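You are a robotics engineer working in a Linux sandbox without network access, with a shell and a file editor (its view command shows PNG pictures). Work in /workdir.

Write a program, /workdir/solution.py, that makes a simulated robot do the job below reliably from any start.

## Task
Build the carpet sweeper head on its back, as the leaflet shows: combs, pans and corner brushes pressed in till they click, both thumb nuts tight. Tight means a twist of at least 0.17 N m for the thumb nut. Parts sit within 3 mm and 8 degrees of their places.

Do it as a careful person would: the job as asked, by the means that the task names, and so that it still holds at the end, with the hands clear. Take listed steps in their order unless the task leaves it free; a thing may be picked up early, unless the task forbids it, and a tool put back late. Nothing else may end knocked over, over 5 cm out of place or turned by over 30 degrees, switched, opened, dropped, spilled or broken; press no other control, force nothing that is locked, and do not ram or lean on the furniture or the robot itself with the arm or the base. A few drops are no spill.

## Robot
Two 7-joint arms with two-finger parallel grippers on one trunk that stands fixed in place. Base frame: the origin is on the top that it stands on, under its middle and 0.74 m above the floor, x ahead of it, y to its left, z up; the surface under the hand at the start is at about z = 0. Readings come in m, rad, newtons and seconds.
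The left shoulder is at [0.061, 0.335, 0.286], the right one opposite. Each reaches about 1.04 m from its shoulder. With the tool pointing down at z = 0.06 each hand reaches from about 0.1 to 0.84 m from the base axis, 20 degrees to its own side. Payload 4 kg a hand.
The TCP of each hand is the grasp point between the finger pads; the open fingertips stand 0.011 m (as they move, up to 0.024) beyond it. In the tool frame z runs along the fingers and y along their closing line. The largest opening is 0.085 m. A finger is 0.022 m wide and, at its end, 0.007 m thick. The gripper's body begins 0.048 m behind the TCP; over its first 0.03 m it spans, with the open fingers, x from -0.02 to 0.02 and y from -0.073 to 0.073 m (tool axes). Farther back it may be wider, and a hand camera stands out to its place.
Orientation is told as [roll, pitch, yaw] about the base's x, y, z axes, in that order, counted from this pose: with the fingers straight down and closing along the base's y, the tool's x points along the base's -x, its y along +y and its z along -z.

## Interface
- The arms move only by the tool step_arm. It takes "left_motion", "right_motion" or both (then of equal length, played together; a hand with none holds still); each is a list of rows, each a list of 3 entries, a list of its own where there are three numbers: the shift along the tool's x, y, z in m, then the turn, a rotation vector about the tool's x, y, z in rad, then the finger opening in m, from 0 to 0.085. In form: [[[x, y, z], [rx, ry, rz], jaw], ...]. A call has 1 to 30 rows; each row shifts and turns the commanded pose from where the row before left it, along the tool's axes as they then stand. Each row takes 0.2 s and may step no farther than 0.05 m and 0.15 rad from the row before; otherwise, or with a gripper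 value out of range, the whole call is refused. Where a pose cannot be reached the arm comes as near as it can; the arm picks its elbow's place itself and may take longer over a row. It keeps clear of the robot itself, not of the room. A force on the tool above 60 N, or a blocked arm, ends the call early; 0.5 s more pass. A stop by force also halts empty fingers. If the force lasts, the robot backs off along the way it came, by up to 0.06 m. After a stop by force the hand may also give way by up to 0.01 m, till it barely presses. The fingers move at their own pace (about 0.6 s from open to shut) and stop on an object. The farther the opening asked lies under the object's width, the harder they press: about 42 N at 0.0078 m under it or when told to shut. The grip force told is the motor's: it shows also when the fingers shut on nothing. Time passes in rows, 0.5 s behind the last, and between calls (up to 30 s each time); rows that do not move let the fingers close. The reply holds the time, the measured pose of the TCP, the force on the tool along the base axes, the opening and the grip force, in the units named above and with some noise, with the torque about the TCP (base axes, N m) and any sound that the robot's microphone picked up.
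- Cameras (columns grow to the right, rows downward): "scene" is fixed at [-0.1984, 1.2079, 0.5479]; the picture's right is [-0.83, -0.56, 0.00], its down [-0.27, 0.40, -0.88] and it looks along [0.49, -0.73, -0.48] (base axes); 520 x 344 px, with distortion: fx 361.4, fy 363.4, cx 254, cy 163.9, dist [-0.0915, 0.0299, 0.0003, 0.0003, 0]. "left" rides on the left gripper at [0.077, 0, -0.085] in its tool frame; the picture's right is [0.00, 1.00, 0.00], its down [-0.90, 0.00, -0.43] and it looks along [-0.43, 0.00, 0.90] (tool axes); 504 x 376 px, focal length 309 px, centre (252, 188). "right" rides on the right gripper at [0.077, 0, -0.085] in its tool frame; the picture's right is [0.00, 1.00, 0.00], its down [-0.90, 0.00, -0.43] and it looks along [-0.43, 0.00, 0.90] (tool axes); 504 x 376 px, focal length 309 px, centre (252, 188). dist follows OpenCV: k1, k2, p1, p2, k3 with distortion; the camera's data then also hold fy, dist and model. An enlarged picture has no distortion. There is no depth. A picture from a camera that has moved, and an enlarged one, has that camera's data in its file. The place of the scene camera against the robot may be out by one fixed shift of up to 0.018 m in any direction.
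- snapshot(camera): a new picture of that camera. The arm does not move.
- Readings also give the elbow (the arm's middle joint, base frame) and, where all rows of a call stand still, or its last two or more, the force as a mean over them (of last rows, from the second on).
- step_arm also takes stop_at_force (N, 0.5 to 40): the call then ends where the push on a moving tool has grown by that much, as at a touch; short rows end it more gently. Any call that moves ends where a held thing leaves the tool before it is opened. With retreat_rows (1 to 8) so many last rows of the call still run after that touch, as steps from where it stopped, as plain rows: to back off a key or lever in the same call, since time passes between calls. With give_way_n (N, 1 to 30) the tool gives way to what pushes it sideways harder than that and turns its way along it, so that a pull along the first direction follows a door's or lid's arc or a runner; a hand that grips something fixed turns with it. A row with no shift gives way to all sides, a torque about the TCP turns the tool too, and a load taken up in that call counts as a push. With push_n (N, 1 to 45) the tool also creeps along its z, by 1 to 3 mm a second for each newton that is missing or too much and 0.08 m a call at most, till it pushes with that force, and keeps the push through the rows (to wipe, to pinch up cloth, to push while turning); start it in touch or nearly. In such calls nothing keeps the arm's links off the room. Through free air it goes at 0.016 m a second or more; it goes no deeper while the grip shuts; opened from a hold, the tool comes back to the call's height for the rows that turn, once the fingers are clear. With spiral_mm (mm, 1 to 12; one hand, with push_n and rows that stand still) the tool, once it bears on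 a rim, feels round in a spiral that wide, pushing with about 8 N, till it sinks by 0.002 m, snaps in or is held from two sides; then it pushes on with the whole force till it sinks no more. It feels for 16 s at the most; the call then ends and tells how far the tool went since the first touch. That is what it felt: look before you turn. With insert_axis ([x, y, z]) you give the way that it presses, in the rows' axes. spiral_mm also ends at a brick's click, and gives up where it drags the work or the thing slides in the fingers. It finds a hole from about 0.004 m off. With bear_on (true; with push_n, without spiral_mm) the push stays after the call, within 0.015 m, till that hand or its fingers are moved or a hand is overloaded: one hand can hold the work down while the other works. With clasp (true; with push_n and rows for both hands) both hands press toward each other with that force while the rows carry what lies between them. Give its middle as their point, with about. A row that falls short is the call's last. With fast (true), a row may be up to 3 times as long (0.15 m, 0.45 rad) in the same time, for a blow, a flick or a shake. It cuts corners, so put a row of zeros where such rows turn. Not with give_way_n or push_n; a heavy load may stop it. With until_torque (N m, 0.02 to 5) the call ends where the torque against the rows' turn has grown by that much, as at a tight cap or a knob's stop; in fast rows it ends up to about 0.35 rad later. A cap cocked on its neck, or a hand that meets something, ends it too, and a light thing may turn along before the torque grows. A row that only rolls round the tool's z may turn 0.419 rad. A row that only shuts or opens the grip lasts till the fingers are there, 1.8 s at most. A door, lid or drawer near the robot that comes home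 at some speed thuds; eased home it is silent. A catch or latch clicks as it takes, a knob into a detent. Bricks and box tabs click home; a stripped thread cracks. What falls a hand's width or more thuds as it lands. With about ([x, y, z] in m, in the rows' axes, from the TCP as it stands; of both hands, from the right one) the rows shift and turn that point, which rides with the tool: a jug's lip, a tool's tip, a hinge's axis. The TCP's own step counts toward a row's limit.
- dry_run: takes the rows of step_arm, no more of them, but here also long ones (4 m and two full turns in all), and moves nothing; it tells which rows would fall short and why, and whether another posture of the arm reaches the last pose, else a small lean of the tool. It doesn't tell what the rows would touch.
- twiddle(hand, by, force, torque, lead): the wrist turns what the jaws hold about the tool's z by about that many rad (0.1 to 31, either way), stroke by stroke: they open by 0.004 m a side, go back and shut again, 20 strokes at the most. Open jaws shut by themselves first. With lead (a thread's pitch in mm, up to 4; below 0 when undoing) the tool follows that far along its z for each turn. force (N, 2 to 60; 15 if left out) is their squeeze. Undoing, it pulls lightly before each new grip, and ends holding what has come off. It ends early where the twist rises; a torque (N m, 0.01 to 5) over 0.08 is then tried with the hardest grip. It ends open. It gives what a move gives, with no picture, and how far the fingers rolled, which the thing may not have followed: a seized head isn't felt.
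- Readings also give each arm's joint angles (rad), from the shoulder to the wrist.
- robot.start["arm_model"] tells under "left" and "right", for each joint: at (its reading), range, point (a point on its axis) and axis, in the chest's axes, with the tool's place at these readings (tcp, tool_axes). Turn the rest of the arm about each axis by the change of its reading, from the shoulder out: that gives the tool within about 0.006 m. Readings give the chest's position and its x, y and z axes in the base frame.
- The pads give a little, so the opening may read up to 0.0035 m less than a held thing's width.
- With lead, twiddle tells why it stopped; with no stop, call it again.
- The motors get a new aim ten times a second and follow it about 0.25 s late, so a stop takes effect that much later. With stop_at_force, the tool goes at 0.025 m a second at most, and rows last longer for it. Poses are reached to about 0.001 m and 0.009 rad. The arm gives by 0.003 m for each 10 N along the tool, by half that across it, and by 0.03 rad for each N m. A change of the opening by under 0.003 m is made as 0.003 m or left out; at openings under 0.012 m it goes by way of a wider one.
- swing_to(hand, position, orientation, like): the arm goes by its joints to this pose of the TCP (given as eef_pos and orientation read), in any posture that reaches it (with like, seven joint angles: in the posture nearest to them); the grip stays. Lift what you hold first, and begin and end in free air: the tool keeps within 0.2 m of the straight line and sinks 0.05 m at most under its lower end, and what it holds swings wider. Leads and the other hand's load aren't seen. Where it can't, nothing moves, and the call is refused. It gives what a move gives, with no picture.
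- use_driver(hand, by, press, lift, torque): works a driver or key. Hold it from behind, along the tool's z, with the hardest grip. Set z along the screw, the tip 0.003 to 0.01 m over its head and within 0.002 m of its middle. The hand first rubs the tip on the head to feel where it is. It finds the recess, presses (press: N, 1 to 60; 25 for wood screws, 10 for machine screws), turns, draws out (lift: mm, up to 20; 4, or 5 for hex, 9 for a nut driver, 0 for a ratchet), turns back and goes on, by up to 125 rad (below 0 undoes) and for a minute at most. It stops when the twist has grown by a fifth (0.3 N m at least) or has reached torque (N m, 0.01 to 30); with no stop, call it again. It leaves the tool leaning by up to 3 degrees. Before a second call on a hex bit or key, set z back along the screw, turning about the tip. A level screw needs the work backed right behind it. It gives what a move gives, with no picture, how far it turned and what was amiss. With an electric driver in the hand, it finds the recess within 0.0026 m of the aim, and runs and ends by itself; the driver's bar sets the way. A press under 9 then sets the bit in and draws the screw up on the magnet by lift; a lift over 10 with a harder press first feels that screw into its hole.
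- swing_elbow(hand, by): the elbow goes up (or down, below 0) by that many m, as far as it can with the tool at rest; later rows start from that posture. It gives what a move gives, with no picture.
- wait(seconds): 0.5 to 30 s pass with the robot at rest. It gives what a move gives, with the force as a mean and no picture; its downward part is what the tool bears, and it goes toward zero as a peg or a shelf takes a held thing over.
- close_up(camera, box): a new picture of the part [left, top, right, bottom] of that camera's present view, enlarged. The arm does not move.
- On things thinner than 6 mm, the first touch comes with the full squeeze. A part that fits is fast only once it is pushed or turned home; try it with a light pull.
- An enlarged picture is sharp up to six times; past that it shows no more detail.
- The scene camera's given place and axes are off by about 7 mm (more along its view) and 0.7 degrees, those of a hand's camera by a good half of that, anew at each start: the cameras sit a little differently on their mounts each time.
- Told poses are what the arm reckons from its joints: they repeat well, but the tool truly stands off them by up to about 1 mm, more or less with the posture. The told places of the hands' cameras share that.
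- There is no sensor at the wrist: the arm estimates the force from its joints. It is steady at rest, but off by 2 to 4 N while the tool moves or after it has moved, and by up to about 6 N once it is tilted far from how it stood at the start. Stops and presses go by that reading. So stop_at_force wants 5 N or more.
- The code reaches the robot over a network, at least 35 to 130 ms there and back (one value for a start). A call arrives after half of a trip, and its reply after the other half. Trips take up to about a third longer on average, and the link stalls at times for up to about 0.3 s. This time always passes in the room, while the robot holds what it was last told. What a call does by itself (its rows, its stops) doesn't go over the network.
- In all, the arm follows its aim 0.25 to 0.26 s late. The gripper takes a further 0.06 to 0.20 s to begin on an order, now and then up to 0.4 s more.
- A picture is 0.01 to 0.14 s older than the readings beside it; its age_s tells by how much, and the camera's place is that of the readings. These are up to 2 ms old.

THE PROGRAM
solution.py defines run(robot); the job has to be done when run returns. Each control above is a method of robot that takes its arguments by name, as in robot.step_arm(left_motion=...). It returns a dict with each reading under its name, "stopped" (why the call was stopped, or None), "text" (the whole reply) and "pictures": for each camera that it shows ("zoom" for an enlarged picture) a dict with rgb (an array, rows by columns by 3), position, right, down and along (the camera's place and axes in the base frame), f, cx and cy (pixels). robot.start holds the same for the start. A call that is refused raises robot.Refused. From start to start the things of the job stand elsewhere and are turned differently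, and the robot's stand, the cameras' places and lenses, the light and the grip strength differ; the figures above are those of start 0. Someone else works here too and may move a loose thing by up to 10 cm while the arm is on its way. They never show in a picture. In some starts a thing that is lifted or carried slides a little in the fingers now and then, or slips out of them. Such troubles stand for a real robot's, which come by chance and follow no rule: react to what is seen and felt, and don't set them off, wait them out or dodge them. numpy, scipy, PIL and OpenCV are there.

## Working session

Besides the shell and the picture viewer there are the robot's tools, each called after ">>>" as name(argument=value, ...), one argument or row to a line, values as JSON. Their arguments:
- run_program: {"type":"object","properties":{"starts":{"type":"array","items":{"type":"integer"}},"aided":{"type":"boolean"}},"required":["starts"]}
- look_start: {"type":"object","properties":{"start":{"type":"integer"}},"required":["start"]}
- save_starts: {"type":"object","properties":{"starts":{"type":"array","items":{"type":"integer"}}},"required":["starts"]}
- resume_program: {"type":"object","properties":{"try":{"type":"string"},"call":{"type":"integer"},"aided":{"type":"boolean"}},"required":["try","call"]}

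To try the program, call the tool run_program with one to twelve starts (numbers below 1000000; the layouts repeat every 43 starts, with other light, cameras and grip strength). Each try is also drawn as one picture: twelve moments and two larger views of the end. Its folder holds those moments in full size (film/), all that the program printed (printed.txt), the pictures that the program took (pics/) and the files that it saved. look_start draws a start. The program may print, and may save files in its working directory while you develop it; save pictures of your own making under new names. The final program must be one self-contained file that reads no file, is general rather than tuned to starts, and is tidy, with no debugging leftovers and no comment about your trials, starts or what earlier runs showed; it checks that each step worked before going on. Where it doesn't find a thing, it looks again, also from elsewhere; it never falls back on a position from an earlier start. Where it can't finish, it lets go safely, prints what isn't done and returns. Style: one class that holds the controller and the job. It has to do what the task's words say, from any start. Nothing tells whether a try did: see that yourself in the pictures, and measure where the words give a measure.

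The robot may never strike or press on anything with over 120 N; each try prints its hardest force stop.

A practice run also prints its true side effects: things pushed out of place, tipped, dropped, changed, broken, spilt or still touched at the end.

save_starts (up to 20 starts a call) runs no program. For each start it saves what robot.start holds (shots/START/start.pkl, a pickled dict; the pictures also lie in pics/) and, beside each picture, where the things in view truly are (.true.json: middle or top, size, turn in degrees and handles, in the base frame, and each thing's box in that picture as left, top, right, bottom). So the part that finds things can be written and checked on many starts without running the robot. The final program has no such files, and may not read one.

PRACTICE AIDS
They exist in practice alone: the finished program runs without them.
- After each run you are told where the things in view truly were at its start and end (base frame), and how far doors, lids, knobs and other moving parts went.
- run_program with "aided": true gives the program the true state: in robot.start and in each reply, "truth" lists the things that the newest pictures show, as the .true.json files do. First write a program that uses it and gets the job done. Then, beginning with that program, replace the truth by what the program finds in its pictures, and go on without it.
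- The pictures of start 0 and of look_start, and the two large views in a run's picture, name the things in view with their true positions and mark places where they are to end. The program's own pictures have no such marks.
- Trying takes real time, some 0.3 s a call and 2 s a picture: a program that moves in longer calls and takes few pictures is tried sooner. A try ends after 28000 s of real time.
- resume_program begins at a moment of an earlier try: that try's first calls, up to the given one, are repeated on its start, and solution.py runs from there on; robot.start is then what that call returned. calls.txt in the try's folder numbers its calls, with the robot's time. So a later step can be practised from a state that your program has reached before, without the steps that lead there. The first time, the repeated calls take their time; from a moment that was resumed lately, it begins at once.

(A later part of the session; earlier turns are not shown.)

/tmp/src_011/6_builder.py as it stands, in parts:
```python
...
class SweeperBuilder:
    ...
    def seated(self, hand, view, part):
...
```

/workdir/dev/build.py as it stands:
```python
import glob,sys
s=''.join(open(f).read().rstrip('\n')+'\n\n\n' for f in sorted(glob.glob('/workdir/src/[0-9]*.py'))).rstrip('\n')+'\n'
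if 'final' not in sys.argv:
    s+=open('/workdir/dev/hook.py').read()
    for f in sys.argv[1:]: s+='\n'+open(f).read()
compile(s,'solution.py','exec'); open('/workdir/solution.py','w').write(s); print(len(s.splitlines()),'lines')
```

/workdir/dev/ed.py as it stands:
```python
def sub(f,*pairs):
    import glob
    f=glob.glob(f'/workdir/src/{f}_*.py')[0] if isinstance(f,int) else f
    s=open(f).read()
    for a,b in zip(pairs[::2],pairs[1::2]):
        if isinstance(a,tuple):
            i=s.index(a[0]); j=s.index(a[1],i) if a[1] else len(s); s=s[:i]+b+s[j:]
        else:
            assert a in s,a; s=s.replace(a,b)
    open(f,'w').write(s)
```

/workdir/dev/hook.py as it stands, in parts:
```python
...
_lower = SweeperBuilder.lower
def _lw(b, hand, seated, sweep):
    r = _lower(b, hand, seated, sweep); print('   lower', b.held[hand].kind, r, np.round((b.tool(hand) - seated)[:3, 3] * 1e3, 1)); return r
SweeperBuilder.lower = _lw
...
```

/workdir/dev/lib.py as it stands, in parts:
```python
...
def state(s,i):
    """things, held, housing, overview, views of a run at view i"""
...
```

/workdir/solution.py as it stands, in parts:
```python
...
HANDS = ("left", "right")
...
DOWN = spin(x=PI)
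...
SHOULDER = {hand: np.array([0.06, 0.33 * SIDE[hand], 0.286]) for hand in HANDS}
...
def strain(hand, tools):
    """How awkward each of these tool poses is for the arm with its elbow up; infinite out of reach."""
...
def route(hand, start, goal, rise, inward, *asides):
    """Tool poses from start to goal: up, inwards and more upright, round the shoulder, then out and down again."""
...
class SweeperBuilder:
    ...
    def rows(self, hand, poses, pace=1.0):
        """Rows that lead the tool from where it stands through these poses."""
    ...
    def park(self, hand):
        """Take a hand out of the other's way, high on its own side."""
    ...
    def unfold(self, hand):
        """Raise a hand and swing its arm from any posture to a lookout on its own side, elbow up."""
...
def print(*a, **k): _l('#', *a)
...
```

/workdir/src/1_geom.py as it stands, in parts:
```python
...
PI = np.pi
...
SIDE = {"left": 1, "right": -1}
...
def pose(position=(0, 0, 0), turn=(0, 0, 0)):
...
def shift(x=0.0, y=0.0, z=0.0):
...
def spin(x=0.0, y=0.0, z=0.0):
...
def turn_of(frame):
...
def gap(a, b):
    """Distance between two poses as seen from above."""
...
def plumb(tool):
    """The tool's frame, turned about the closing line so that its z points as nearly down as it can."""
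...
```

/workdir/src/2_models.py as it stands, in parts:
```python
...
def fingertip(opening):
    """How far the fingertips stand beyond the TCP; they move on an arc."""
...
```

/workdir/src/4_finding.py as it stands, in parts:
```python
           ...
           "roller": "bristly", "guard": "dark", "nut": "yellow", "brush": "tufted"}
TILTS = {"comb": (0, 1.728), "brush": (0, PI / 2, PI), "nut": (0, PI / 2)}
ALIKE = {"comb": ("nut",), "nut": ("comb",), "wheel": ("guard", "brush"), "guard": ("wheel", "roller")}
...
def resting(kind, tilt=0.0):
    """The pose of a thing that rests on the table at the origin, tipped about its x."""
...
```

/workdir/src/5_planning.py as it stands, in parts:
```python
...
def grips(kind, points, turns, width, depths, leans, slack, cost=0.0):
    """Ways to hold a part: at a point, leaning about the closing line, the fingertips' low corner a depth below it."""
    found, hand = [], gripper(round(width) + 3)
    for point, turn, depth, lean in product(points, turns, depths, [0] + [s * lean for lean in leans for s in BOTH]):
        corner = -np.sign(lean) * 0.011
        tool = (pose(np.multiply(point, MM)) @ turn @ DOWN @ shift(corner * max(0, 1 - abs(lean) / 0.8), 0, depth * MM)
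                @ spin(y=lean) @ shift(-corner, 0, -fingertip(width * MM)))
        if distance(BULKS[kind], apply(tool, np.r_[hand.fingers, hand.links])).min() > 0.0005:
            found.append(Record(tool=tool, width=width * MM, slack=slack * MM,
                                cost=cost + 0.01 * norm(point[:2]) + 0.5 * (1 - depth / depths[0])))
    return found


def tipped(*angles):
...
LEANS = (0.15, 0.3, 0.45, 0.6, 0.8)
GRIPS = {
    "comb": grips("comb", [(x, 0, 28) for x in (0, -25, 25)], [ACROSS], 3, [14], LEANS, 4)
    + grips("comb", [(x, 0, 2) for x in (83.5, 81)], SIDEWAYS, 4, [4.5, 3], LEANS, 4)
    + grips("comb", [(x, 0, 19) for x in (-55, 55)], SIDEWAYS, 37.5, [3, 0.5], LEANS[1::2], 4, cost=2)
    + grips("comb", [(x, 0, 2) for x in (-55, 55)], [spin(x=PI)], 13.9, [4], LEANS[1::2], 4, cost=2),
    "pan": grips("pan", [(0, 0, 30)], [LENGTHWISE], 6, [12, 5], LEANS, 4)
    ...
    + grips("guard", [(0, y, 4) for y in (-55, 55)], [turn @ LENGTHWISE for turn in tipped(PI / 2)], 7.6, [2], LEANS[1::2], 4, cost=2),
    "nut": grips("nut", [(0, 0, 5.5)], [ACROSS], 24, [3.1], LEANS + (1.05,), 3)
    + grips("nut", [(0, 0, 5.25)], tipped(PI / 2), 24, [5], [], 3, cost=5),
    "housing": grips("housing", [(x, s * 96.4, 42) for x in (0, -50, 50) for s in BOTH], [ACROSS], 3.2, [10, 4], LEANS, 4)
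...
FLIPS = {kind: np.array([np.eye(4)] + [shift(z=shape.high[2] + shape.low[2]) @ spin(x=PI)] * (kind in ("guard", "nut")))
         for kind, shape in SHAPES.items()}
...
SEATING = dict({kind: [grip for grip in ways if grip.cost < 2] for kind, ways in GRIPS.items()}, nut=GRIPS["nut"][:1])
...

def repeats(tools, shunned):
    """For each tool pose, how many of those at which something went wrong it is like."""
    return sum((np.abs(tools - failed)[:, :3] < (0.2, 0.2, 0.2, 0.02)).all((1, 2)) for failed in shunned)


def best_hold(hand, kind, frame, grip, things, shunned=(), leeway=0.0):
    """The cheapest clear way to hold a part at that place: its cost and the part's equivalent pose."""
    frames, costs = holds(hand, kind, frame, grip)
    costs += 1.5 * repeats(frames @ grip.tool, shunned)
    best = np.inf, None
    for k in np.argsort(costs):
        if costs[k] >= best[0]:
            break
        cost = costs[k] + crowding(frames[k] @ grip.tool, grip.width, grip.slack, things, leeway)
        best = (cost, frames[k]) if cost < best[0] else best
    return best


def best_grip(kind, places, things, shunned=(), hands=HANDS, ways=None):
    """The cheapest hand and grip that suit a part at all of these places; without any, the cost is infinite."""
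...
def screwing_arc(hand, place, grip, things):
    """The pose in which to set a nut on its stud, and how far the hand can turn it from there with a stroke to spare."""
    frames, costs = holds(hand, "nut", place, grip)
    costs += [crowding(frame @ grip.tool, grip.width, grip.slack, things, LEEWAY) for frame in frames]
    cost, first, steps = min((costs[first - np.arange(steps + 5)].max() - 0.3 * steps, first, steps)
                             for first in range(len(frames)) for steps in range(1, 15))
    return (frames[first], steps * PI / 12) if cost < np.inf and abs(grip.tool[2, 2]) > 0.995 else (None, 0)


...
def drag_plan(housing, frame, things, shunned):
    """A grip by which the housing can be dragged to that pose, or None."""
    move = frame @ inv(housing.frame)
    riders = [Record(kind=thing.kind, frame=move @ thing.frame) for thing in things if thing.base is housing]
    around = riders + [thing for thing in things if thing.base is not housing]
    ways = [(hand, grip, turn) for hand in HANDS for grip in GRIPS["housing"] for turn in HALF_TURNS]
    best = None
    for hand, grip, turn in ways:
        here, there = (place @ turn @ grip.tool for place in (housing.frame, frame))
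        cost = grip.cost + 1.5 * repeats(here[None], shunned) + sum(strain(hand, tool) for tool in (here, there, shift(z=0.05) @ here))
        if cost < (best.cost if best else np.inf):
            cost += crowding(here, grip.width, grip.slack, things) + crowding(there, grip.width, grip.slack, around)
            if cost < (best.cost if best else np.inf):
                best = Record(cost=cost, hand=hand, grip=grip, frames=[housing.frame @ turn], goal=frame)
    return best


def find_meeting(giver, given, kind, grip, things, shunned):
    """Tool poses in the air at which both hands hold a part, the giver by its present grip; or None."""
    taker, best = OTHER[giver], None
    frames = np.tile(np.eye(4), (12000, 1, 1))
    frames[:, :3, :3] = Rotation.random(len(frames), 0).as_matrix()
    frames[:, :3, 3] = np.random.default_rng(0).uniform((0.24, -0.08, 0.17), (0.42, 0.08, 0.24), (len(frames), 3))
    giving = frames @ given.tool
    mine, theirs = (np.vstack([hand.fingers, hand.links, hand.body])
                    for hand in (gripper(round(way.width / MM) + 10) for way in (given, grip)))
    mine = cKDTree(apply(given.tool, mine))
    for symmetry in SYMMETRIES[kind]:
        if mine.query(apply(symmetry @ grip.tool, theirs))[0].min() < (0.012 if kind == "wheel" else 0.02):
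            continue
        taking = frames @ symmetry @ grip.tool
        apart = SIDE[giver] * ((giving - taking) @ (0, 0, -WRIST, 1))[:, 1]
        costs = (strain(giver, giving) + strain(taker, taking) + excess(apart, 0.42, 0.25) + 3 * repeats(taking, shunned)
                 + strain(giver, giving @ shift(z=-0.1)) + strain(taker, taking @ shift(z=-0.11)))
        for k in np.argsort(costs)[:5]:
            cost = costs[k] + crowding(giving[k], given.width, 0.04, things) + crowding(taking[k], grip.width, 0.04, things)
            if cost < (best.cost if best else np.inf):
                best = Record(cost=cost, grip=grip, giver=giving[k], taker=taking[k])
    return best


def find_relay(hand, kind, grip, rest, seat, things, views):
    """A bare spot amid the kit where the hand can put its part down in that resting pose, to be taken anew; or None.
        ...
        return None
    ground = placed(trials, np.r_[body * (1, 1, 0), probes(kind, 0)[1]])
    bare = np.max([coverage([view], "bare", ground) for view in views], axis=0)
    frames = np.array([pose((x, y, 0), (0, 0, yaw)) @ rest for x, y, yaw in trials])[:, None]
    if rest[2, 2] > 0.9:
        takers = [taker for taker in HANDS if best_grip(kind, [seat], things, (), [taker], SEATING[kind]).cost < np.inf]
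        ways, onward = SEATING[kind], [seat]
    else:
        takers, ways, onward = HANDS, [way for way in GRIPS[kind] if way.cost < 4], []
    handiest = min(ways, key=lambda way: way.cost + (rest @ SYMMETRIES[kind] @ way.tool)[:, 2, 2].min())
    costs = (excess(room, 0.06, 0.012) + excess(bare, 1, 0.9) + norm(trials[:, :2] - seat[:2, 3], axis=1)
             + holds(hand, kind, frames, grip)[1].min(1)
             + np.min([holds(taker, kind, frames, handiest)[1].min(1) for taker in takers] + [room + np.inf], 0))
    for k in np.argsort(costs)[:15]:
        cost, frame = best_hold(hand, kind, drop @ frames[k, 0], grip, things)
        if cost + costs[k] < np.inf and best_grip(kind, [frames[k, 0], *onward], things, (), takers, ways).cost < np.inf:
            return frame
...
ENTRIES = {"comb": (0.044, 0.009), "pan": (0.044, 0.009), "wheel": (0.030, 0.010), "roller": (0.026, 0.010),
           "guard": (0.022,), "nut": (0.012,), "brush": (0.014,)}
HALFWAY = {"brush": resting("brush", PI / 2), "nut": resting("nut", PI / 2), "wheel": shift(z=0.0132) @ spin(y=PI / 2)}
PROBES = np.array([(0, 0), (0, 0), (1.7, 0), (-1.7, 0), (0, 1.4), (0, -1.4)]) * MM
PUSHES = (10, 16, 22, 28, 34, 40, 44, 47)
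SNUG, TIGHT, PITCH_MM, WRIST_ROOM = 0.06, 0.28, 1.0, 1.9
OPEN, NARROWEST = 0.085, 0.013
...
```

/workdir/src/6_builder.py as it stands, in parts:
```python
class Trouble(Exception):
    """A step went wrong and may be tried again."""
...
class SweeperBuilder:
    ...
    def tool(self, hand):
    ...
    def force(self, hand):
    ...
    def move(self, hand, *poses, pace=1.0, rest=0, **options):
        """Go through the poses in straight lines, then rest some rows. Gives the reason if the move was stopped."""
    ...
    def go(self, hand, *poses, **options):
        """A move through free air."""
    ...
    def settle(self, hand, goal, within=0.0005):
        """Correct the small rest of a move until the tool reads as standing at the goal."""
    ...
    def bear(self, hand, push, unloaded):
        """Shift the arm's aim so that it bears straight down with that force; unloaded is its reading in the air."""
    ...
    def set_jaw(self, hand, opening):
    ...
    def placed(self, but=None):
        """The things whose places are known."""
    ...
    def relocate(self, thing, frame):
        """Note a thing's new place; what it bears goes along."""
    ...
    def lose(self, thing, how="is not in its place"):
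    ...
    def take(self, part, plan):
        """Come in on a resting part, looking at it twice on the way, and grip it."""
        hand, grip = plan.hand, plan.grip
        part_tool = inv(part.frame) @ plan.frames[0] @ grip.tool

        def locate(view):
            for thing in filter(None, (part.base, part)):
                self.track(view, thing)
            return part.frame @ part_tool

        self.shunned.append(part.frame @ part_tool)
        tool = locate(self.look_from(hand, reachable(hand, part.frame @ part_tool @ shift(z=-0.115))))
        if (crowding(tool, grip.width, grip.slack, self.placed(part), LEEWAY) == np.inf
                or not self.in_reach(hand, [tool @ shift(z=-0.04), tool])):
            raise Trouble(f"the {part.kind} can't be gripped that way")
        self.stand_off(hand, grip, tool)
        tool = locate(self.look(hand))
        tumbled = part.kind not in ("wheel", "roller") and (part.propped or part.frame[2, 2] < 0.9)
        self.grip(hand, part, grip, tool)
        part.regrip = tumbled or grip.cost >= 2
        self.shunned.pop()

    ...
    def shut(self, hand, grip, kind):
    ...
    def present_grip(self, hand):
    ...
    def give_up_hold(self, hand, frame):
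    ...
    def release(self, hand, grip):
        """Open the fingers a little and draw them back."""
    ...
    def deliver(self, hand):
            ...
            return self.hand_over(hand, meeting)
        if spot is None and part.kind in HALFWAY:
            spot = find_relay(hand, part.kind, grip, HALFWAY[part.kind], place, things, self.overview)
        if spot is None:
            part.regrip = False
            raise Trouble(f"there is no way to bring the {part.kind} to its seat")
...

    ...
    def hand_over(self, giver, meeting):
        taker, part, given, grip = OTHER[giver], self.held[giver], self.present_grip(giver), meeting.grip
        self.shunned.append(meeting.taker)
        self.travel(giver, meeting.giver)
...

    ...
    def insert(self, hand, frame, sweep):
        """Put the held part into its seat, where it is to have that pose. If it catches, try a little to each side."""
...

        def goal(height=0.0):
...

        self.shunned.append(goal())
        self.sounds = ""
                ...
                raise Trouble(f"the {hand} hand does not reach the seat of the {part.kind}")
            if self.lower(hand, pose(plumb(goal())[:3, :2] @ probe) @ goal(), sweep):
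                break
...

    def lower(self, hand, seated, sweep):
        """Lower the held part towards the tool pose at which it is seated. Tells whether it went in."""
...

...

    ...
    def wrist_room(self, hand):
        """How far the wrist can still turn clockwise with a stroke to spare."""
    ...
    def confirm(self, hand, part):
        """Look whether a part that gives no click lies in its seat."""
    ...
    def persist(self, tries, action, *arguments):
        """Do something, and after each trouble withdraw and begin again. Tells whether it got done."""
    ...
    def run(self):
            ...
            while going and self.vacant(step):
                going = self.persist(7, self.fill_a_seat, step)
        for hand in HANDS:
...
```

```bash
cd /workdir; ls dev; cat dev/restore.py; cat dev/slim.sh dev/trs.py; tail -40 runs/026_start16/log.txt | cut -c1-300
```

```text
brief.py
build.py
crop.py
ed.py
hook.py
layouts.py
lib.py
mont.py
multi.py
nuts.py
restore.py
resume.py
shares.py
show.py
slim.sh
t_brush.py
t_exam.py
t_find.py
t_green.py
t_mask.py
t_plan.py
t_plan2.py
t_survey.py
topdown.py
tr.sh
trs.py
tru.py
x_drop.py
x_log.py
x_nut.py
def _dev(b):
    S=[s for step in LEAFLET for s in step]; T=[Record(**t) for t in _S['T']]; g=lambda L,i: None if i is None else L[i]
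    for t in T: t.base,t.seat,t.goal=g(T,t.base),g(S,t.seat),g(S,t.goal)
    b.things=T[:_S['n']]; b.held={h:g(T,i) for h,i in _S['held'].items()}; b.jaw=_S['jaw']; b.mount=_S['mount']; b.home=_S['home']; b.housing=T[_S['housing']]
    for png,a,f,cx,cy in _S['overview']:
        b.overview.append(_mv(dict(rgb=cv2.imdecode(np.frombuffer(png,'u1'),1),f=f,cx=cx,cy=cy),*a))
    b.call('wait',seconds=0.5)
    if '_exp' in globals(): _exp(b)
    else: b.survey=lambda:None; b.run()
#!/bin/bash
rm -rf /workdir/runs/*/pics; du -sh /workdir/runs
import sys,re,glob
# trs.py RUNNO [starts] : compact story of each start
for d in sorted(glob.glob(f'/workdir/runs/{sys.argv[1]}_start*')):
    if len(sys.argv)>2 and d.split('start')[1] not in sys.argv[2:]: continue
    print('==',d.split('/')[-1]); o='';v=c=0; last=None; n=0
    for l in open(d+'/log.txt'):
        m=re.match(r'c(\d+)( view (\d+))?',l)
        if m: c=m[1]; v=m[3] or v; continue
        l=l.strip()
        if l.startswith('# INJ'): print(o[:420]) if o else 0; w=l.split(); o=f'{w[2]} {w[3]} v{v}:'; last=None
        elif 'was dropped' in l: pass
        elif l.startswith(('# FOUND','# NOTFOUND')):
            m=re.match(r'# (\w+) \w+ (\S+) (\w+) zrow \[(.*?)\] (.*)',l); e=re.findall(r'-?[\d.]+',m[5])
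            s=f" {'F' if m[1]=='FOUND' else 'NOTF'}[{m[2]} {m[3]} {float(m[4].split()[2]):.2f}"+(f" e{max(abs(float(x)) for x in e[:3]):.0f} z{float(e[3])*1e3:.0f}]" if e else ' ?]')
            if n<2: o+=s
        elif l.startswith('# Trouble') or l.startswith(('# GIVEUP','Traceback','# Not done')):
            s=l[2:].replace('Trouble: ','').replace('the ','').rstrip('.')
            n=n+1 if s==last else 0; last=s
            o+=f' | v{v} c{c} {s}' if not n else '+'
        elif l.startswith('#    lower'): w=l.split(); o+=' ok' if w[3]=='True' else f' miss{l.split()[-1].rstrip("]")}'; n=0
    print(o[:900])
c179 t1336 l _dev/_exp n4 [305.6  52.7  95. ] F [0.0, -0.3, 0.7] o23.2 g50 
c181 t1338 l _exp/take_aim/travel n6 [344.6  95.6 177.1] F [0.5, -1.2, 1.6] o23.2 g49 
c182 view 25 _dev/_exp/take_aim
   fit ? q0.70 [-0.  -0.  -0.7] [ 0.  -0.3 -0. ]
   fit ? q0.70 [-0.2 -0.  -0.4] [ 0.1 -0.4 -0.1]
   fit housing mask q0.69 [ 1.2 -3.1 -0.5] [-0.  -0.1  0.5]
   fit housing q0.90 [0.6 0.4 0.5] [-0.  -0.  -0.1]
   fit housing mask q0.74 [ 1.2 -3.1 -0.5] [-0.  -0.1  0.5]
   fit housing q0.90 [0.6 0.3 0.5] [-0.  -0.  -0.2]
c183 t1341 l _dev/_exp/take_aim n7 [306.6  52.1  88.5] F [-0.6, -0.8, 0.8] o23.2 g50 
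c184 view 26 _dev/_exp/take_aim
   fit ? q0.72 [-0.   0.  -0.1] [ 0.   0.2 -0. ]
   fit housing q0.74 [-0.5  0.6  0.5] [-0.1  0.  -0.1]
c185 t1342 l _dev/_exp/settle n2 [305.   51.7  89.7] F [0.3, -0.6, 0.2] o23.2 g49 
c186 t1343 l _dev/_exp/settle n2 [304.9  51.5  90.6] F [-0.4, 0.2, 0.1] o23.2 g50 
c187 t1344 l _dev/_exp/touch_down n3 [304.9  51.5  90.6] F [-0.33, 0.26, 0.4] o23.2 g50 
c188 t1347 l _exp/touch_down/feel n7 [304.6  51.7  81.1] F [0.9, -0.8, 1.3] o23.2 g50 stopped in row 7 (left hand): the force on the tool changed by as much as was asked; the commanded pose now lies on the row's line, as far along as the tool got
c189 t1348 l _exp/touch_down/bear n4 [304.6  51.7  81.1] F [0.51, -0.42, 3.68] o23.2 g50 
c191 t1365 l _dev/_exp n2 [306.   57.8  81.3] F [-0.8, -0.83, 5.78] o23.2 g50 the left tool went since the first touch: [0.0014, 0.0061, -0.0001]
#    T -1.5 -1.5 5 [-1.65 -1.53  4.09] nut [306, 53, 63] foot 58 housing [297, 153] 95.0 -> [-0.25  4.57  4.29] nut [308, 59, 63] foot 58 housing [299, 159] 95.0 17s ['the left tool went since the first touch: [0.0014, 0.0061, -0.0001]']
c193 t1367 l _dev/_exp n4 [307.2  55.9  94.5] F [-1.0, -0.3, -0.2] o23.2 g50 
c195 t1369 l _exp/take_aim/travel n6 [345.7  94.  176.2] F [-0.7, -2.6, 0.3] o23.2 g50 
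c196 view 27 _dev/_exp/take_aim
   fit ? q0.72 [-0.   0.   0.5] [ 0.  -0.4 -0. ]
   fit housing mask q0.91 [ 2.1  4.  -0.5] [-0.  -0.1  0.4]
   fit housing q0.92 [0.5 0.1 0.3] [-0.  -0.  -0.1]
   fit housing mask q0.91 [ 2.1  4.  -0.5] [-0.  -0.1  0.4]
   fit housing q0.90 [0.5 0.1 0.3] [-0.  -0.  -0.1]
c197 t1372 l _dev/_exp/take_aim n7 [309.9  57.4  89.6] F [2.1, -1.5, -0.1] o23.2 g50 
c198 view 28 _dev/_exp/take_aim
   fit ? q0.74 [ 0.1 -0.  -0.1] [ 0.   0.1 -0. ]
   fit housing q0.74 [-0.1  0.6  0.5] [-0.1 -0.1 -0.1]
c199 t1374 l _dev/_exp/settle n2 [308.9  58.1  90.9] F [1.5, -1.8, -0.3] o23.2 g50 
c200 t1375 l _dev/_exp/touch_down n3 [308.9  58.1  90.8] F [1.27, -1.82, -0.44] o23.2 g50 
c201 t1377 l _exp/touch_down/feel n7 [309.   58.2  83.8] F [1.1, -0.6, 2.7] o23.2 g50 stopped in row 7 (left hand): the force on the tool changed by as much as was asked; the commanded pose now lies on the row's line, as far along as the tool got
c202 t1378 l _exp/touch_down/bear n4 [309.2  58.   83.8] F [1.24, -0.89, 2.33] o23.2 g50 
c204 t1396 l _dev/_exp n2 [304.6  52.6  81.1] F [-0.07, 0.34, 5.83] o23.2 g50 the left tool went since the first touch: [-0.0046, -0.0056, -0.0026]
#    T 0 0 5 [0.39 0.07 6.39] nut [311, 60, 66] foot 60 housing [300, 158] 95.0 -> [-4.21 -5.33  3.69] nut [306, 54, 63] foot 58 housing [298, 154] 95.0 17s ['the left tool went since the first touch: [-0.0046, -0.0056, -0.0026]']
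c206 t1398 l _dev/_exp n4 [302.8  53.   94.2] F [0.3, -0.5, -0.1] o23.2 g50 
END 920 cpu 27
```

```bash
cd /workdir; cat > /tmp/e1.py <<'EOF'
import sys; sys.path.insert(0,'dev')
from ed import sub
sub(6,
'''        if part.kind == "nut":
            return self.tighten(hand)
        part.base, part.seat''',
'''        if part.kind == "nut":
            return self.tighten(hand, sweep)
        part.base, part.seat''',
'''        if kind == "nut":
            return 0 < height() < 0.0105 and self.start_thread(hand, sweep, seated[2, 3] + 0.0072)
''',
'''        if kind == "nut":
            return height() < 0.0115 and self.start_thread(hand, sweep, seated[2, 3])
''',
('    def wrist_room(self, hand):', '    def confirm(self, hand, part):'),
'''    def screw(self, hand, sweep, **options):
        """Turn the gripped nut clockwise along its thread, as far as the wrist can. Gives the angle and why it stopped."""
        start = self.tool(hand)
        angle = max(0.5, min(sweep, LONGEST_STROKE, WRIST_ROOM - SIDE[hand] * self.state[f"{hand}_joint angles"][6]))
        stopped = self.move(hand, start @ pose((0, 0, PITCH * angle / (2 * PI)), (0, 0, angle)), **options)
        return turn_of(inv(start) @ self.tool(hand))[2], stopped

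    def start_thread(self, hand, sweep, seated):
        """Let the nut feel its way onto the stud, and give it a first turn. Tells whether it sits on the thread."""
        self.move(hand, rest=2, push_n=5, spiral_mm=3)
        start = self.tool(hand)
        self.screw(hand, sweep, rest=2, push_n=4)
        height = self.tool(hand)[2, 3] - seated
        self.check_way_up(hand, height < 0.002)
        if height < 0.0085:
            self.set_jaw(hand, self.held[hand].width + 2 * self.held[hand].slack)
        self.go(hand, start, rest=1)
        return height < 0.0085

    def tighten(self, hand, sweep):
        pass

''')
EOF
echo skip
```

```text
skip
```

```bash
cd /workdir; cp -r src /tmp/src_024; cat > /tmp/e1.py <<'EOF'
import sys; sys.path.insert(0,'dev')
from ed import sub
sub(6,
'''            if self.lower(hand, pose(plumb(goal())[:3, :2] @ probe) @ goal(), sweep):''',
'''            if self.lower(hand, pose(plumb(goal())[:3, :2] @ probe) @ goal()):''',
'''            return self.tighten(hand)
        part.base, part.seat''',
'''            return self.tighten(hand, sweep)
        part.base, part.seat''',
'def lower(self, hand, seated, sweep):','def lower(self, hand, seated):',
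'''        if kind == "nut":
            return 0 < height() < 0.0105 and self.start_thread(hand, sweep, seated[2, 3] + 0.0072)
''',
'''        if kind == "nut":
            if height() < 0.0115:
                self.move(hand, rest=2, push_n=5, spiral_mm=3)
            return height() < 0.0078
''',
('    def wrist_room(self, hand):', '    def confirm(self, hand, part):'),
'''    def stroke(self, hand, angle, **options):
        """Turn the gripped nut down its thread, short of the wrist's stop. Gives how far, and if the torque ended it."""
        start = self.tool(hand)
        angle = max(0.5, min(angle, WRIST_STOP - SIDE[hand] * self.state[f"{hand}_joint angles"][6]))
        stopped = self.move(hand, start @ pose((0, 0, PITCH * angle / (2 * PI)), (0, 0, angle)), **options)
        return turn_of(inv(start) @ self.tool(hand))[2], "torque" in (stopped or "")

    def twist(self, hand):
        """A slow stroke up to the full torque, under a push that keeps the housing from turning along."""
        unloaded = self.force(hand)
        self.bear(hand, 10, unloaded)
        outcome = self.stroke(hand, 0.85, pace=0.2, push_n=10, until_torque=TIGHT)
        self.bear(hand, 1, unloaded)
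        return outcome

    def tighten(self, hand, sweep):
        """Run the held nut down its stud and twist it tight. The fingertips keep off the guard, where they would rub."""
        nut, grip, ready = self.held[hand], self.present_grip(hand), self.tool(hand)
        ready[:3, 3] = *(ready @ nut.tool_part)[:2, 3], nut.goal.place[2, 3] + fingertip(grip.width) + 0.004
        self.relocate(self.housing, shift(*(ready - self.housing.frame @ nut.goal.place)[:2, 3]) @ self.housing.frame)
        self.give_up_hold(hand, self.housing.frame @ nut.goal.place)
        nut.lost, tight = True, False
        turned, snug = self.stroke(hand, sweep, push_n=4, until_torque=SNUG)
        while turned < WHOLE_THREAD and not tight:
            self.set_jaw(hand, grip.width + 2 * grip.slack)
            self.go(hand, ready, rest=1)
            self.settle(hand, ready, 0.001)
            self.shut(hand, grip, "nut")
            angle, resisted = self.twist(hand) if snug else self.stroke(hand, sweep, until_torque=SNUG)
            turned, snug, tight = turned + max(angle, 0.2), resisted, snug and resisted
        self.release(hand, grip)
        if not tight:
            nut.lost, nut.propped, nut.frame = False, True, nut.frame @ FLIPS["nut"][1]
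            raise Trouble("the nut spins freely, as it does when upside down")
        nut.lost, nut.base, nut.seat = False, self.housing, nut.goal
        self.confirm(hand, nut)

    def finish_nut(self, nut, seats):
        """Tighten a nut that sits on its stud already."""
        nut.goal, others = min(seats, key=lambda seat: gap(self.housing.frame @ seat.place, nut.frame)), self.placed(nut)
        plan = best_grip("nut", [nut.frame], others, self.shunned, ways=SEATING["nut"])
        frame, sweep = screwing_arc(plan.hand, nut.frame, plan.grip, others) if plan.cost < np.inf else (None, 0)
        if frame is None:
            self.lose(nut, "is out of reach")
        self.take(nut, Record(hand=plan.hand, grip=plan.grip, frames=[frame]))
        self.tighten(plan.hand, sweep)

''',
'''        if spot is None and part.kind in HALFWAY:
            spot = find_relay(hand, part.kind, grip, HALFWAY[part.kind], place, things, self.overview)
        if spot is None:
''',
'''        for rest in TIPPED_RESTS.get(part.kind, ()) if spot is None else ():
            spot = find_relay(hand, part.kind, grip, rest, place, things, self.overview)
            if spot is not None:
                self.shunned.append((hand, spot @ grip.tool))
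                break
        if spot is None:
''',
'self.shunned.append(part.frame @ part_tool)','self.shunned.append((hand, part.frame @ part_tool))',
'self.shunned.append(meeting.taker)','self.shunned.append((taker, meeting.taker))',
'self.shunned.append(goal())','self.shunned.append((hand, goal()))',
'self.persist(7, self.fill_a_seat, step)','self.persist(10, self.fill_a_seat, step)',
)
sub(4,'"nut": (0, PI / 2)}','"nut": (0, PI / 2, PI)}')
sub(5,
'''                                cost=cost + 0.01 * norm(point[:2]) + 0.5 * (1 - depth / depths[0])))''',
'''                                cost=cost + 0.01 * norm(point[:2]) + 0.5 * (1 - depth / depths[0]) + 5 * (lean < -0.7)))''',
'''    """Ways to hold a part: at a point, leaning about the closing line, the fingertips' low corner a depth below it."""
''','''    """Ways to hold a part: at a point, leaning about the closing line, the fingertips' low corner a depth below it.

    From a cost of 2 on, a grip can't seat its part; from 4 on, it can't stand it upright on the table either.
    """
''',
'''24, [3.1], LEANS + (1.05,), 3)
    + grips("nut", [(0, 0, 5.25)], tipped(PI / 2), 24, [5], [], 3, cost=5),''',
'''24, [3.1], LEANS + (1.05,), 4)
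    + grips("nut", [(0, 0, 5.25)], tipped(2.1, 2.36), 24, [4], [], 3, cost=5)
    + grips("nut", [(0, 0, 5.25)], tipped(PI / 2, PI), 24, [3], [], 3, cost=8),''',
('def repeats(tools, shunned):','def best_hold('),
'''def repeats(hand, tools, shunned):
    """A cost for each tool pose that is near one at which something went wrong for that hand, and more if it is alike."""
    alike = [np.abs(tools - tool)[:, :3] < (0.2, 0.2, 0.2, 0.02) for failed, tool in shunned if failed == hand]
    return sum(2 * same[..., 3].all(1) + 1.5 * same.all((1, 2)) for same in alike)


''',
'costs += 1.5 * repeats(frames @ grip.tool, shunned)','costs += repeats(hand, frames @ grip.tool, shunned)',
'grip.cost + 1.5 * repeats(here[None], shunned) + sum','grip.cost + repeats(hand, here[None], shunned) + sum',
'+ 3 * repeats(taking, shunned)','+ repeats(taker, taking, shunned)',
'''and how far the hand can turn it from there with a stroke to spare."""''','''and how far the hand can turn it from there."""''',
'''costs[first - np.arange(steps + 5)].max() - 0.3 * steps, first, steps)
                             for first in range(len(frames)) for steps in range(1, 15))''',
'''costs[first - np.arange(steps + 2)].max() - 0.3 * steps, first, steps)
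                             for first in range(len(frames)) for steps in range(4, 10))''',
'''[way for way in GRIPS[kind] if way.cost < 4], []''','''[way for way in GRIPS[kind] if way.cost < (4 if rest[2, 2] > -0.9 else 8)], []''',
'"nut": (0.012,)','"nut": (0.013,)',
('HALFWAY = {','PROBES ='),
'''TIPPED_RESTS = {"brush": [resting("brush", PI / 2), resting("brush", PI)], "nut": [resting("nut", PI / 2), resting("nut", PI)],
                "wheel": [shift(z=0.0132) @ spin(y=PI / 2)]}
''',
'SNUG, TIGHT, PITCH_MM, WRIST_ROOM = 0.06, 0.28, 1.0, 1.9','SNUG, TIGHT = 0.15, 0.28\nPITCH, WHOLE_THREAD, WRIST_STOP = 0.001, 50, 2.75',
)
sub('dev/hook.py','def _lw(b, hand, seated, sweep):\n    r = _lower(b, hand, seated, sweep)','def _lw(b, hand, seated):\n    r = _lower(b, hand, seated)')
EOF
python3 /tmp/e1.py; grep -n "shunned\|HALFWAY" src/*.py dev/*.py | cut -c1-170; cat dev/x_drop.py; cat dev/t_plan.py
```

```text
src/5_planning.py:206:def repeats(hand, tools, shunned):
src/5_planning.py:208:    alike = [np.abs(tools - tool)[:, :3] < (0.2, 0.2, 0.2, 0.02) for failed, tool in shunned if failed == hand]
src/5_planning.py:212:def best_hold(hand, kind, frame, grip, things, shunned=(), leeway=0.0):
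src/5_planning.py:215:    costs += repeats(hand, frames @ grip.tool, shunned)
src/5_planning.py:225:def best_grip(kind, places, things, shunned=(), hands=HANDS, ways=None):
src/5_planning.py:233:        found = [best_hold(hand, kind, place, grip, things, shunned) for place in places]
src/5_planning.py:249:def find_room(housing, home, seats, things, shunned):
src/5_planning.py:269:            plan = drag_plan(housing, frame, things, shunned)
src/5_planning.py:275:def drag_plan(housing, frame, things, shunned):
src/5_planning.py:284:        cost = grip.cost + repeats(hand, here[None], shunned) + sum(strain(hand, tool) for tool in (here, there, shift(z=0.05) @ here))
src/5_planning.py:292:def find_meeting(giver, given, kind, grip, things, shunned):
src/5_planning.py:307:        costs = (strain(giver, giving) + strain(taker, taking) + excess(apart, 0.42, 0.25) + repeats(taker, taking, shunned)
src/6_builder.py:17:        self.things, self.overview, self.shunned = [new_thing("robot", np.eye(4))], [], []
src/6_builder.py:378:        plans = [best_grip(kind, [part.frame, place], others, self.shunned, ways=SEATING[kind])]
src/6_builder.py:380:            plans.append(best_grip(kind, [part.frame], others, self.shunned, [hand]))
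src/6_builder.py:381:            plans[-1].cost += 8 + min(5, best_grip(kind, [place], others, self.shunned, [OTHER[hand]], SEATING[kind]).cost)
src/6_builder.py:410:        self.shunned.append((hand, part.frame @ part_tool))
src/6_builder.py:420:        self.shunned.pop()
src/6_builder.py:478:                frame, sweep = best_hold(hand, part.kind, place, grip, things, self.shunned, LEEWAY)[1], 0
src/6_builder.py:488:                self.shunned.append((hand, spot @ grip.tool))
src/6_builder.py:509:        return next(filter(None, (find_meeting(giver, given, kind, grip, self.placed(), self.shunned) for grip in ranked[:12])), None)
src/6_builder.py:513:        self.shunned.append((taker, meeting.taker))
src/6_builder.py:525:        self.shunned.pop()
src/6_builder.py:542:        plan = find_room(self.housing, self.home, seats, self.placed(self.housing), self.shunned)
src/6_builder.py:556:                               self.placed(self.housing), self.shunned) for rest in (0, 0.3, 0.6))
src/6_builder.py:594:        self.shunned.append((hand, goal()))
src/6_builder.py:607:        self.shunned.pop()
src/6_builder.py:688:        plan = best_grip("nut", [nut.frame], others, self.shunned, ways=SEATING["nut"])
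# dev: drop parts on purpose to practise the recovery (aided run; build with x_log.py). _RATES: kind -> chance; _LIFT: share of drops in the lift
_RATES=globals().get('_RATES',{}); _LIFT=globals().get('_LIFT',.6)
_dl=SweeperBuilder.deliver
def _deliver(b,hand):
    part=b.held[hand]
    if not getattr(part,'dropped',0):
        part.dropped=1
        if b.rng.random()<_RATES.get(part.kind,.5):
            b.park(OTHER[hand]); u=b.rng.random(); tool=b.tool(hand)
            fr=best_hold(hand,part.kind,b.housing.frame@part.goal.place,b.present_grip(hand),b.placed())[1]
            path=None if fr is None or u<_LIFT else b.clear_path(hand,b.aloft(hand,shift(z=.07)@fr@inv(part.tool_part)))
            if path is None:
                top=b.aloft(hand,tool); rows=b.rows(hand,[shift(z=b.rng.random()*(top[2,3]-tool[2,3]))@tool]); k=len(rows)-1; mode='lift'
            else:
                rows=b.rows(hand,path); k=int(b.rng.uniform(0,1)*len(rows)); rows=rows[:k+2]; mode=f'way{k}/{len(path)}'
            b.jaw[hand]=min(OPEN,max(.016,part.width+.012))
            for r in rows[k:]: r[2]=b.jaw[hand]
            rows+=[[[0,0,0],[0,0,0],b.jaw[hand]]]*3; b.held[hand]=None
            for i in range(0,len(rows),30): b.call('step_arm',**{f'{hand}_motion':rows[i:i+30]})
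            b.held[hand]=part; b.give_up_hold(hand,b.tool(hand)@part.tool_part); print('INJ',part.kind,mode,np.round(part.frame[:3,3]*1e3)); b.lose(part,'was dropped')
    return _dl(b,hand)
SweeperBuilder.deliver=_deliver
def _dev(b):
    b.rng=np.random.default_rng(int(abs(b.state['left_eef_pos'][0])*1e5)+globals().get('_SEED',0))
    if not b.persist(3,b.survey): return
    for step in LEAFLET:
        while b.vacant(step):
            if not b.persist(7,b.fill_a_seat,step):
                print('GIVEUP',step[0].kind)
                part=[x for x in b.held.values() if x]
                for hand in HANDS: b.persist(3,b.put_down,hand)
                part=(part or sorted(b.loose(step[0].kind),key=lambda p:(not p.lost,not p.propped,not getattr(p,'dropped',0))))[0]
                part.seat=b.vacant(step)[0]; b.persist(2,b.withdraw)
                if b.housing.lost or step[0].kind=='guard': return
    b.survey=lambda:None; b.run()
exec(open('/workdir/dev/layouts.py').read())
print({k:len(v) for k,v in GRIPS.items()})
for s in map(int,sys.argv[1:]):
    T=[new_thing(t.kind,t.frame) for t in layout(s)]; H=[t for t in T if t.kind=='housing']
    if not H: print(s,'no housing'); continue
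    H=H[0]; home=H.frame; out=[]; t0=time.time()
    T.append(new_thing('leaflet',shift(*home[:2,3])@shift(x=.31))); T.append(new_thing('wall',shift(x=max(home[0,3]+.31,.597))))
    for step in LEAFLET:
        k=step[0].kind; parts=[t for t in T if t.kind==k]; o=k+':'
        r=find_room(H,home,step,[t for t in T if t is not H],[])
        if r:
            o+=f'[shift {(inv(home)@r.goal)[:2,3]*1e3} {turn_of(inv(home)@r.goal)[2]:.1f} {r.hand[0]} w{r.grip.width*1e3:.0f} c{r.cost:.1f}]'
            mv=r.goal@inv(H.frame)
            for t in T:
                if t is H or t.base is H: t.frame=mv@t.frame
        for seat in step:
            p=parts.pop() if parts else None
            T=[t for t in T if t is not p]; F=H.frame@seat.place
            b=p and best_grip(k,[p.frame,F],T,ways=SEATING[k])
            if b and b.cost<np.inf: o+=b.hand[0]+(f'{b.cost:.0f}' if b.cost>3 else '')
            else:
                a=p and best_grip(k,[p.frame],T); b=best_grip(k,[F],T,ways=SEATING[k])
                n=lambda b: b.hand[0]+(f'{b.cost:.0f}' if b.cost>3 else '') if b.cost<np.inf else 'XXX'
                if p is None and b.cost<3: o+='-'
                else: o+='('+('?' if p is None else n(a))+('~' if p and p.frame[2,2]<.5 else '>')+n(b)+')'
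            if k=='nut' and b.cost<np.inf: o+=f"/{screwing_arc(b.hand,F,b.grip,T)[1]:.1f} "
            T.append(new_thing(k,F,H))
        out.append(o)
    print(s,home[:2,3],' '.join(out),f'{time.time()-t0:.0f}s',flush=True)
```

```bash
cd /workdir; grep -n "dry\|Trouble" runs/024_start20/log.txt | cut -c1-330 | head -20; grep -n "view 9[0-9]\|view 8[0-9]" runs/024_start17/log.txt runs/024_start16/log.txt | head -50
```

```text
637:c439 dry travel/clear_path/in_reach left hand would fall short: row 13, 14, 15, 16 (row 13: the arm would meet the other arm; short by 0.033 m and 0.052 rad; another posture of the arm reaches the last pose)
638:c440 dry travel/clear_path/in_reach left hand would fall short: row 14, 15, 16 (row 14: the arm would meet the other arm; short by 0.077 m and 0.087 rad; another posture of the arm reaches the last pose)
639:c441 dry travel/clear_path/in_reach left hand would fall short: row 14, 15, 16 (row 14: the arm would meet the other arm; short by 0.056 m and 0.052 rad; another posture of the arm reaches the last pose)
640:c442 dry travel/clear_path/in_reach left hand would fall short: row 16, 17, 18 (row 16: the arm would meet the other arm; short by 0.084 m and 0.105 rad; another posture of the arm reaches the last pose)
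641:c443 dry travel/clear_path/in_reach left hand would fall short: row 13, 14, 15, 16 (row 13: the arm would meet the other arm; short by 0.074 m and 0.105 rad; another posture of the arm reaches the last pose)
642:c444 dry travel/clear_path/in_reach left hand would fall short: row 15, 16, 17 (row 15: the arm would meet the other arm; short by 0.029 m and 0.035 rad; another posture of the arm reaches the last pose)
645:c447 dry travel/clear_path/in_reach left hand would fall short: row 13, 14, 15, 16 (row 13: the arm would meet the other arm; short by 0.035 m and 0.052 rad; another posture of the arm reaches the last pose)
646:c448 dry travel/clear_path/in_reach left hand would fall short: row 14, 15, 16 (row 14: the arm would meet the other arm; short by 0.077 m and 0.087 rad; another posture of the arm reaches the last pose)
647:c449 dry travel/clear_path/in_reach left hand would fall short: row 14, 15, 16 (row 14: the arm would meet the other arm; short by 0.056 m and 0.052 rad; another posture of the arm reaches the last pose)
648:c450 dry travel/clear_path/in_reach left hand would fall short: row 15, 16, 17, 18 (row 15: the arm would meet the other arm; short by 0.035 m and 0.052 rad; another posture of the arm reaches the last pose)
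649:c451 dry travel/clear_path/in_reach left hand would fall short: row 13, 14, 15, 16 (row 13: the arm would meet the other arm; short by 0.075 m and 0.105 rad; another posture of the arm reaches the last pose)
650:c452 dry travel/clear_path/in_reach left hand would fall short: row 15, 16, 17 (row 15: the arm would meet the other arm; short by 0.028 m and 0.035 rad; another posture of the arm reaches the last pose)
651:# Trouble: the left hand has no clear way.
652:c453 dry travel/clear_path/in_reach left hand would fall short: row 13, 14, 15, 16 (row 13: the arm would meet the other arm; short by 0.035 m and 0.07 rad; another posture of the arm reaches the last pose)
653:c454 dry travel/clear_path/in_reach left hand would fall short: row 14, 15, 16 (row 14: the arm would meet the other arm; short by 0.077 m and 0.122 rad; another posture of the arm reaches the last pose)
654:c455 dry travel/clear_path/in_reach left hand would fall short: row 14, 15, 16 (row 14: the arm would meet the other arm; short by 0.055 m and 0.052 rad; another posture of the arm reaches the last pose)
655:c456 dry travel/clear_path/in_reach left hand would fall short: row 15, 16, 17, 18 (row 15: the arm would meet the other arm; short by 0.035 m and 0.07 rad; another posture of the arm reaches the last pose)
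656:c457 dry travel/clear_path/in_reach left hand would fall short: row 13, 14, 15, 16 (row 13: the arm would meet the other arm; short by 0.075 m and 0.122 rad; another posture of the arm reaches the last pose)
657:c458 dry travel/clear_path/in_reach left hand would fall short: row 15, 16, 17 (row 15: the arm would meet the other arm; short by 0.028 m and 0.052 rad; another posture of the arm reaches the last pose)
660:c461 dry travel/clear_path/in_reach left hand would fall short: row 13, 14, 15, 16 (row 13: the arm would meet the other arm; short by 0.035 m and 0.07 rad; another posture of the arm reaches the last pose)
runs/024_start17/log.txt:613:c437 view 80 take/grip/_lk
runs/024_start17/log.txt:617:c441 view 81 insert/take_aim/_lk
runs/024_start17/log.txt:625:c444 view 82 insert/take_aim/_lk
runs/024_start17/log.txt:638:c455 view 83 insert/confirm/_lk
runs/024_start17/log.txt:648:c462 view 84 take/_lk
runs/024_start17/log.txt:654:c465 view 85 take/_lk
runs/024_start17/log.txt:661:c468 view 86 take/grip/_lk
runs/024_start17/log.txt:665:c472 view 87 insert/take_aim/_lk
runs/024_start17/log.txt:673:c475 view 88 insert/take_aim/_lk
runs/024_start17/log.txt:689:c489 view 89 insert/confirm/_lk
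runs/024_start17/log.txt:698:c495 view 90 drag/take/_lk
runs/024_start17/log.txt:704:c498 view 91 drag/take/_lk
runs/024_start17/log.txt:714:c504 view 92 take/grip/_lk
runs/024_start17/log.txt:720:c510 view 93 drag/look_at/_lk
runs/024_start17/log.txt:726:c513 view 94 take/_lk
runs/024_start17/log.txt:732:c516 view 95 take/_lk
runs/024_start17/log.txt:746:c526 view 96 take/grip/_lk
runs/024_start17/log.txt:750:c530 view 97 insert/take_aim/_lk
runs/024_start17/log.txt:757:c532 view 98 insert/take_aim/_lk
runs/024_start17/log.txt:784:c557 view 99 sweep/look_at/_lk
runs/024_start16/log.txt:643:c438 view 80 take/_lk
runs/024_start16/log.txt:651:c442 view 81 take/grip/_lk
runs/024_start16/log.txt:656:c447 view 82 insert/take_aim/_lk
runs/024_start16/log.txt:663:c449 view 83 insert/take_aim/_lk
runs/024_start16/log.txt:693:c477 view 84 tighten/confirm/_lk
runs/024_start16/log.txt:705:c486 view 85 take/_lk
runs/024_start16/log.txt:711:c489 view 86 take/_lk
runs/024_start16/log.txt:721:c495 view 87 take/grip/_lk
runs/024_start16/log.txt:725:c499 view 88 insert/take_aim/_lk
runs/024_start16/log.txt:732:c501 view 89 insert/take_aim/_lk
runs/024_start16/log.txt:757:c523 view 90 sweep/look_at/_lk
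runs/024_start16/log.txt:759:c526 view 91 examine/look_at/_lk
runs/024_start16/log.txt:761:c529 view 92 examine/look_at/_lk
runs/024_start16/log.txt:766:c536 view 93 examine/look_at/_lk
runs/024_start16/log.txt:773:c543 view 94 take/_lk
runs/024_start16/log.txt:779:c546 view 95 take/_lk
runs/024_start16/log.txt:788:c551 view 96 take/grip/_lk
runs/024_start16/log.txt:792:c555 view 97 insert/take_aim/_lk
runs/024_start16/log.txt:799:c557 view 98 insert/take_aim/_lk
runs/024_start16/log.txt:813:c570 view 99 insert/take_aim/_lk
```

```bash
cd /workdir; cat > dev/x_map.py <<'EOF'
def _dev(b):
    for hand in sorted(HANDS, key=lambda hand: -SIDE[hand] * b.tool(hand)[1, 3]):
        b.unfold(hand); b.park(hand)
    for hand in HANDS:
        for z in (0.03, 0.14):
            print('MAP', hand, z)
            for y in (-0.15, -0.2, -0.25, -0.3, -0.35):
                row = ''
                for x in (0.1, 0.15, 0.2, 0.25, 0.3, 0.35):
                    o = ''
                    for yaw in (-1.2, 0, 1.2):
                        wrist = np.array([x, SIDE[hand] * y]) - SHOULDER[hand][:2]
                        goal = shift(x, SIDE[hand] * y, z) @ spin(z=np.arctan2(wrist[1], wrist[0]) + SIDE[hand] * yaw) @ DOWN @ spin(z=PI) @ spin(z=PI)
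                        goal = min((goal, goal @ spin(z=PI)), key=lambda g: strain(hand, g))
                        if strain(hand, goal) == np.inf: o += ' '; continue
                        path = list(route(hand, b.tool(hand), goal, 0, 0, 0, 0))
                        some = path[:-1:1 + len(path) // 20] + path[-1:]
                        t = b.robot._r.dry_run(**{f"{hand}_motion": b.rows(hand, some, pace=20)})["text"]
                        o += '.' if 'fall short' not in t else 'A' if 'other arm' in t else 'x'
                    row += o + '|'
                print('MAP', y, row)
EOF
python3 dev/build.py dev/x_map.py; python3 - <<'EOF'
import sys; sys.argv=['x']; sys.path.insert(0,'/workdir'); import os; os.chdir('/tmp')
import solution as S
print({k:(len(v),len(S.SEATING[k])) for k,v in S.GRIPS.items()})
for g in S.GRIPS['nut']: print(round(g.cost,1), g.tool[2,2].round(2), g.tool[2,0].round(2), end=' | ')
EOF
```

```text
2097 lines
{'comb': (275, 166), 'pan': (79, 26), 'wheel': (15, 3), 'roller': (29, 27), 'guard': (68, 30), 'nut': (21, 1), 'housing': (176, 120), 'brush': (21, 11)}
0.0 -1.0 0.0 | 0.0 -0.99 -0.15 | 0.0 -0.99 0.15 | 0.0 -0.96 -0.3 | 0.0 -0.96 0.3 | 0.0 -0.9 -0.43 | 0.0 -0.9 0.43 | 0.0 -0.83 -0.56 | 0.0 -0.83 0.56 | 5.0 -0.7 -0.72 | 0.0 -0.7 0.72 | 5.0 -0.5 -0.87 | 0.0 -0.5 0.87 | 5.0 0.5 0.86 | 5.0 0.5 -0.86 | 5.0 0.71 0.7 | 5.0 0.71 -0.7 | 8.0 -0.0 1.0 | 8.0 -0.0 -1.0 | 8.0 1.0 0.0 | 8.0 1.0 -0.0 | 
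```

>>> run_program(
  starts=[20],
  aided=true,
)

```text
start 20: the program ran to its end; ended at 48 s after 346 calls; force stops 0; side effects: none; picture: runs/027_start20/film.png
truly, at the start (base frame, m): sweeper housing middle [0.312, 0.125, 0.03], turned -90.0 degrees; brush roller middle [0.174, 0.496, 0.028], turned -124.0 degrees; wheel guard middle [0.418, -0.155, 0.004], turned -5.0 degrees; brush roller middle [0.234, 0.456, 0.028], turned -124.0 degrees; wheel guard middle [0.518, -0.151, 0.004], turned 175.0 degrees; sweeper wheel middle [0.286, -0.097, 0.03], turned -85.0 degrees; sweeper wheel middle [0.291, -0.149, 0.03], turned -85.0 degrees; sweeper wheel middle [0.295, -0.201, 0.03], turned -85.0 degrees; sweeper wheel middle [0.298, -0.253, 0.03], turned -85.0 degrees; brush comb middle [0.471, 0.31, 0.019], turned -86.0 degrees; dust pan middle [0.528, 0.563, 0.02], turned -168.0 degrees; thumb nut middle [0.385, -0.288, 0.005], turned 33.0 degrees; brush comb middle [0.465, 0.049, 0.019], turned -95.0 degrees; dust pan middle [0.461, 0.488, 0.02], turned -2.0 degrees; thumb nut middle [0.215, -0.316, 0.005], turned -163.0 degrees; corner brush middle [0.173, 0.074, 0.01], turned 131.0 degrees
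truly, at the end (base frame, m): sweeper housing middle [0.312, 0.125, 0.03], turned -90.0 degrees; brush roller middle [0.174, 0.496, 0.028], turned -124.0 degrees; wheel guard middle [0.418, -0.155, 0.004], turned -5.0 degrees; brush roller middle [0.234, 0.456, 0.028], turned -124.0 degrees; wheel guard middle [0.518, -0.151, 0.004], turned 175.0 degrees; brush comb middle [0.471, 0.31, 0.019], turned -86.0 degrees; dust pan middle [0.528, 0.563, 0.02], turned -168.0 degrees; thumb nut middle [0.385, -0.288, 0.005], turned 33.0 degrees; brush comb middle [0.465, 0.049, 0.019], turned -95.0 degrees; dust pan middle [0.461, 0.488, 0.02], turned -2.0 degrees; corner brush middle [0.173, 0.074, 0.01], turned 131.0 degrees; corner brush middle [0.662, -0.238, 0.01], turned -60.0 degrees; corner brush middle [0.057, -0.122, 0.01], turned 68.0 degrees; soap pump middle [0.345, 0.706, 0.062], turned -90.0 degrees; soap pump middle [0.345, 0.774, 0.062], turned -90.0 degrees; hand wash carton middle [0.333, -0.745, 0.05], turned -90.0 degrees
# MAP right 0.14
# MAP -0.15 ...|...|...|...|...|...|
# MAP -0.2 AA.|...|...|...|...|...|
# MAP -0.25 AAA|AAA|A..|...|...|...|
# MAP -0.3 AAA|AAA|A..|...|...|...|
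# MAP -0.35 AAA|AAA|AA.|...|   |   |
 real 99
```

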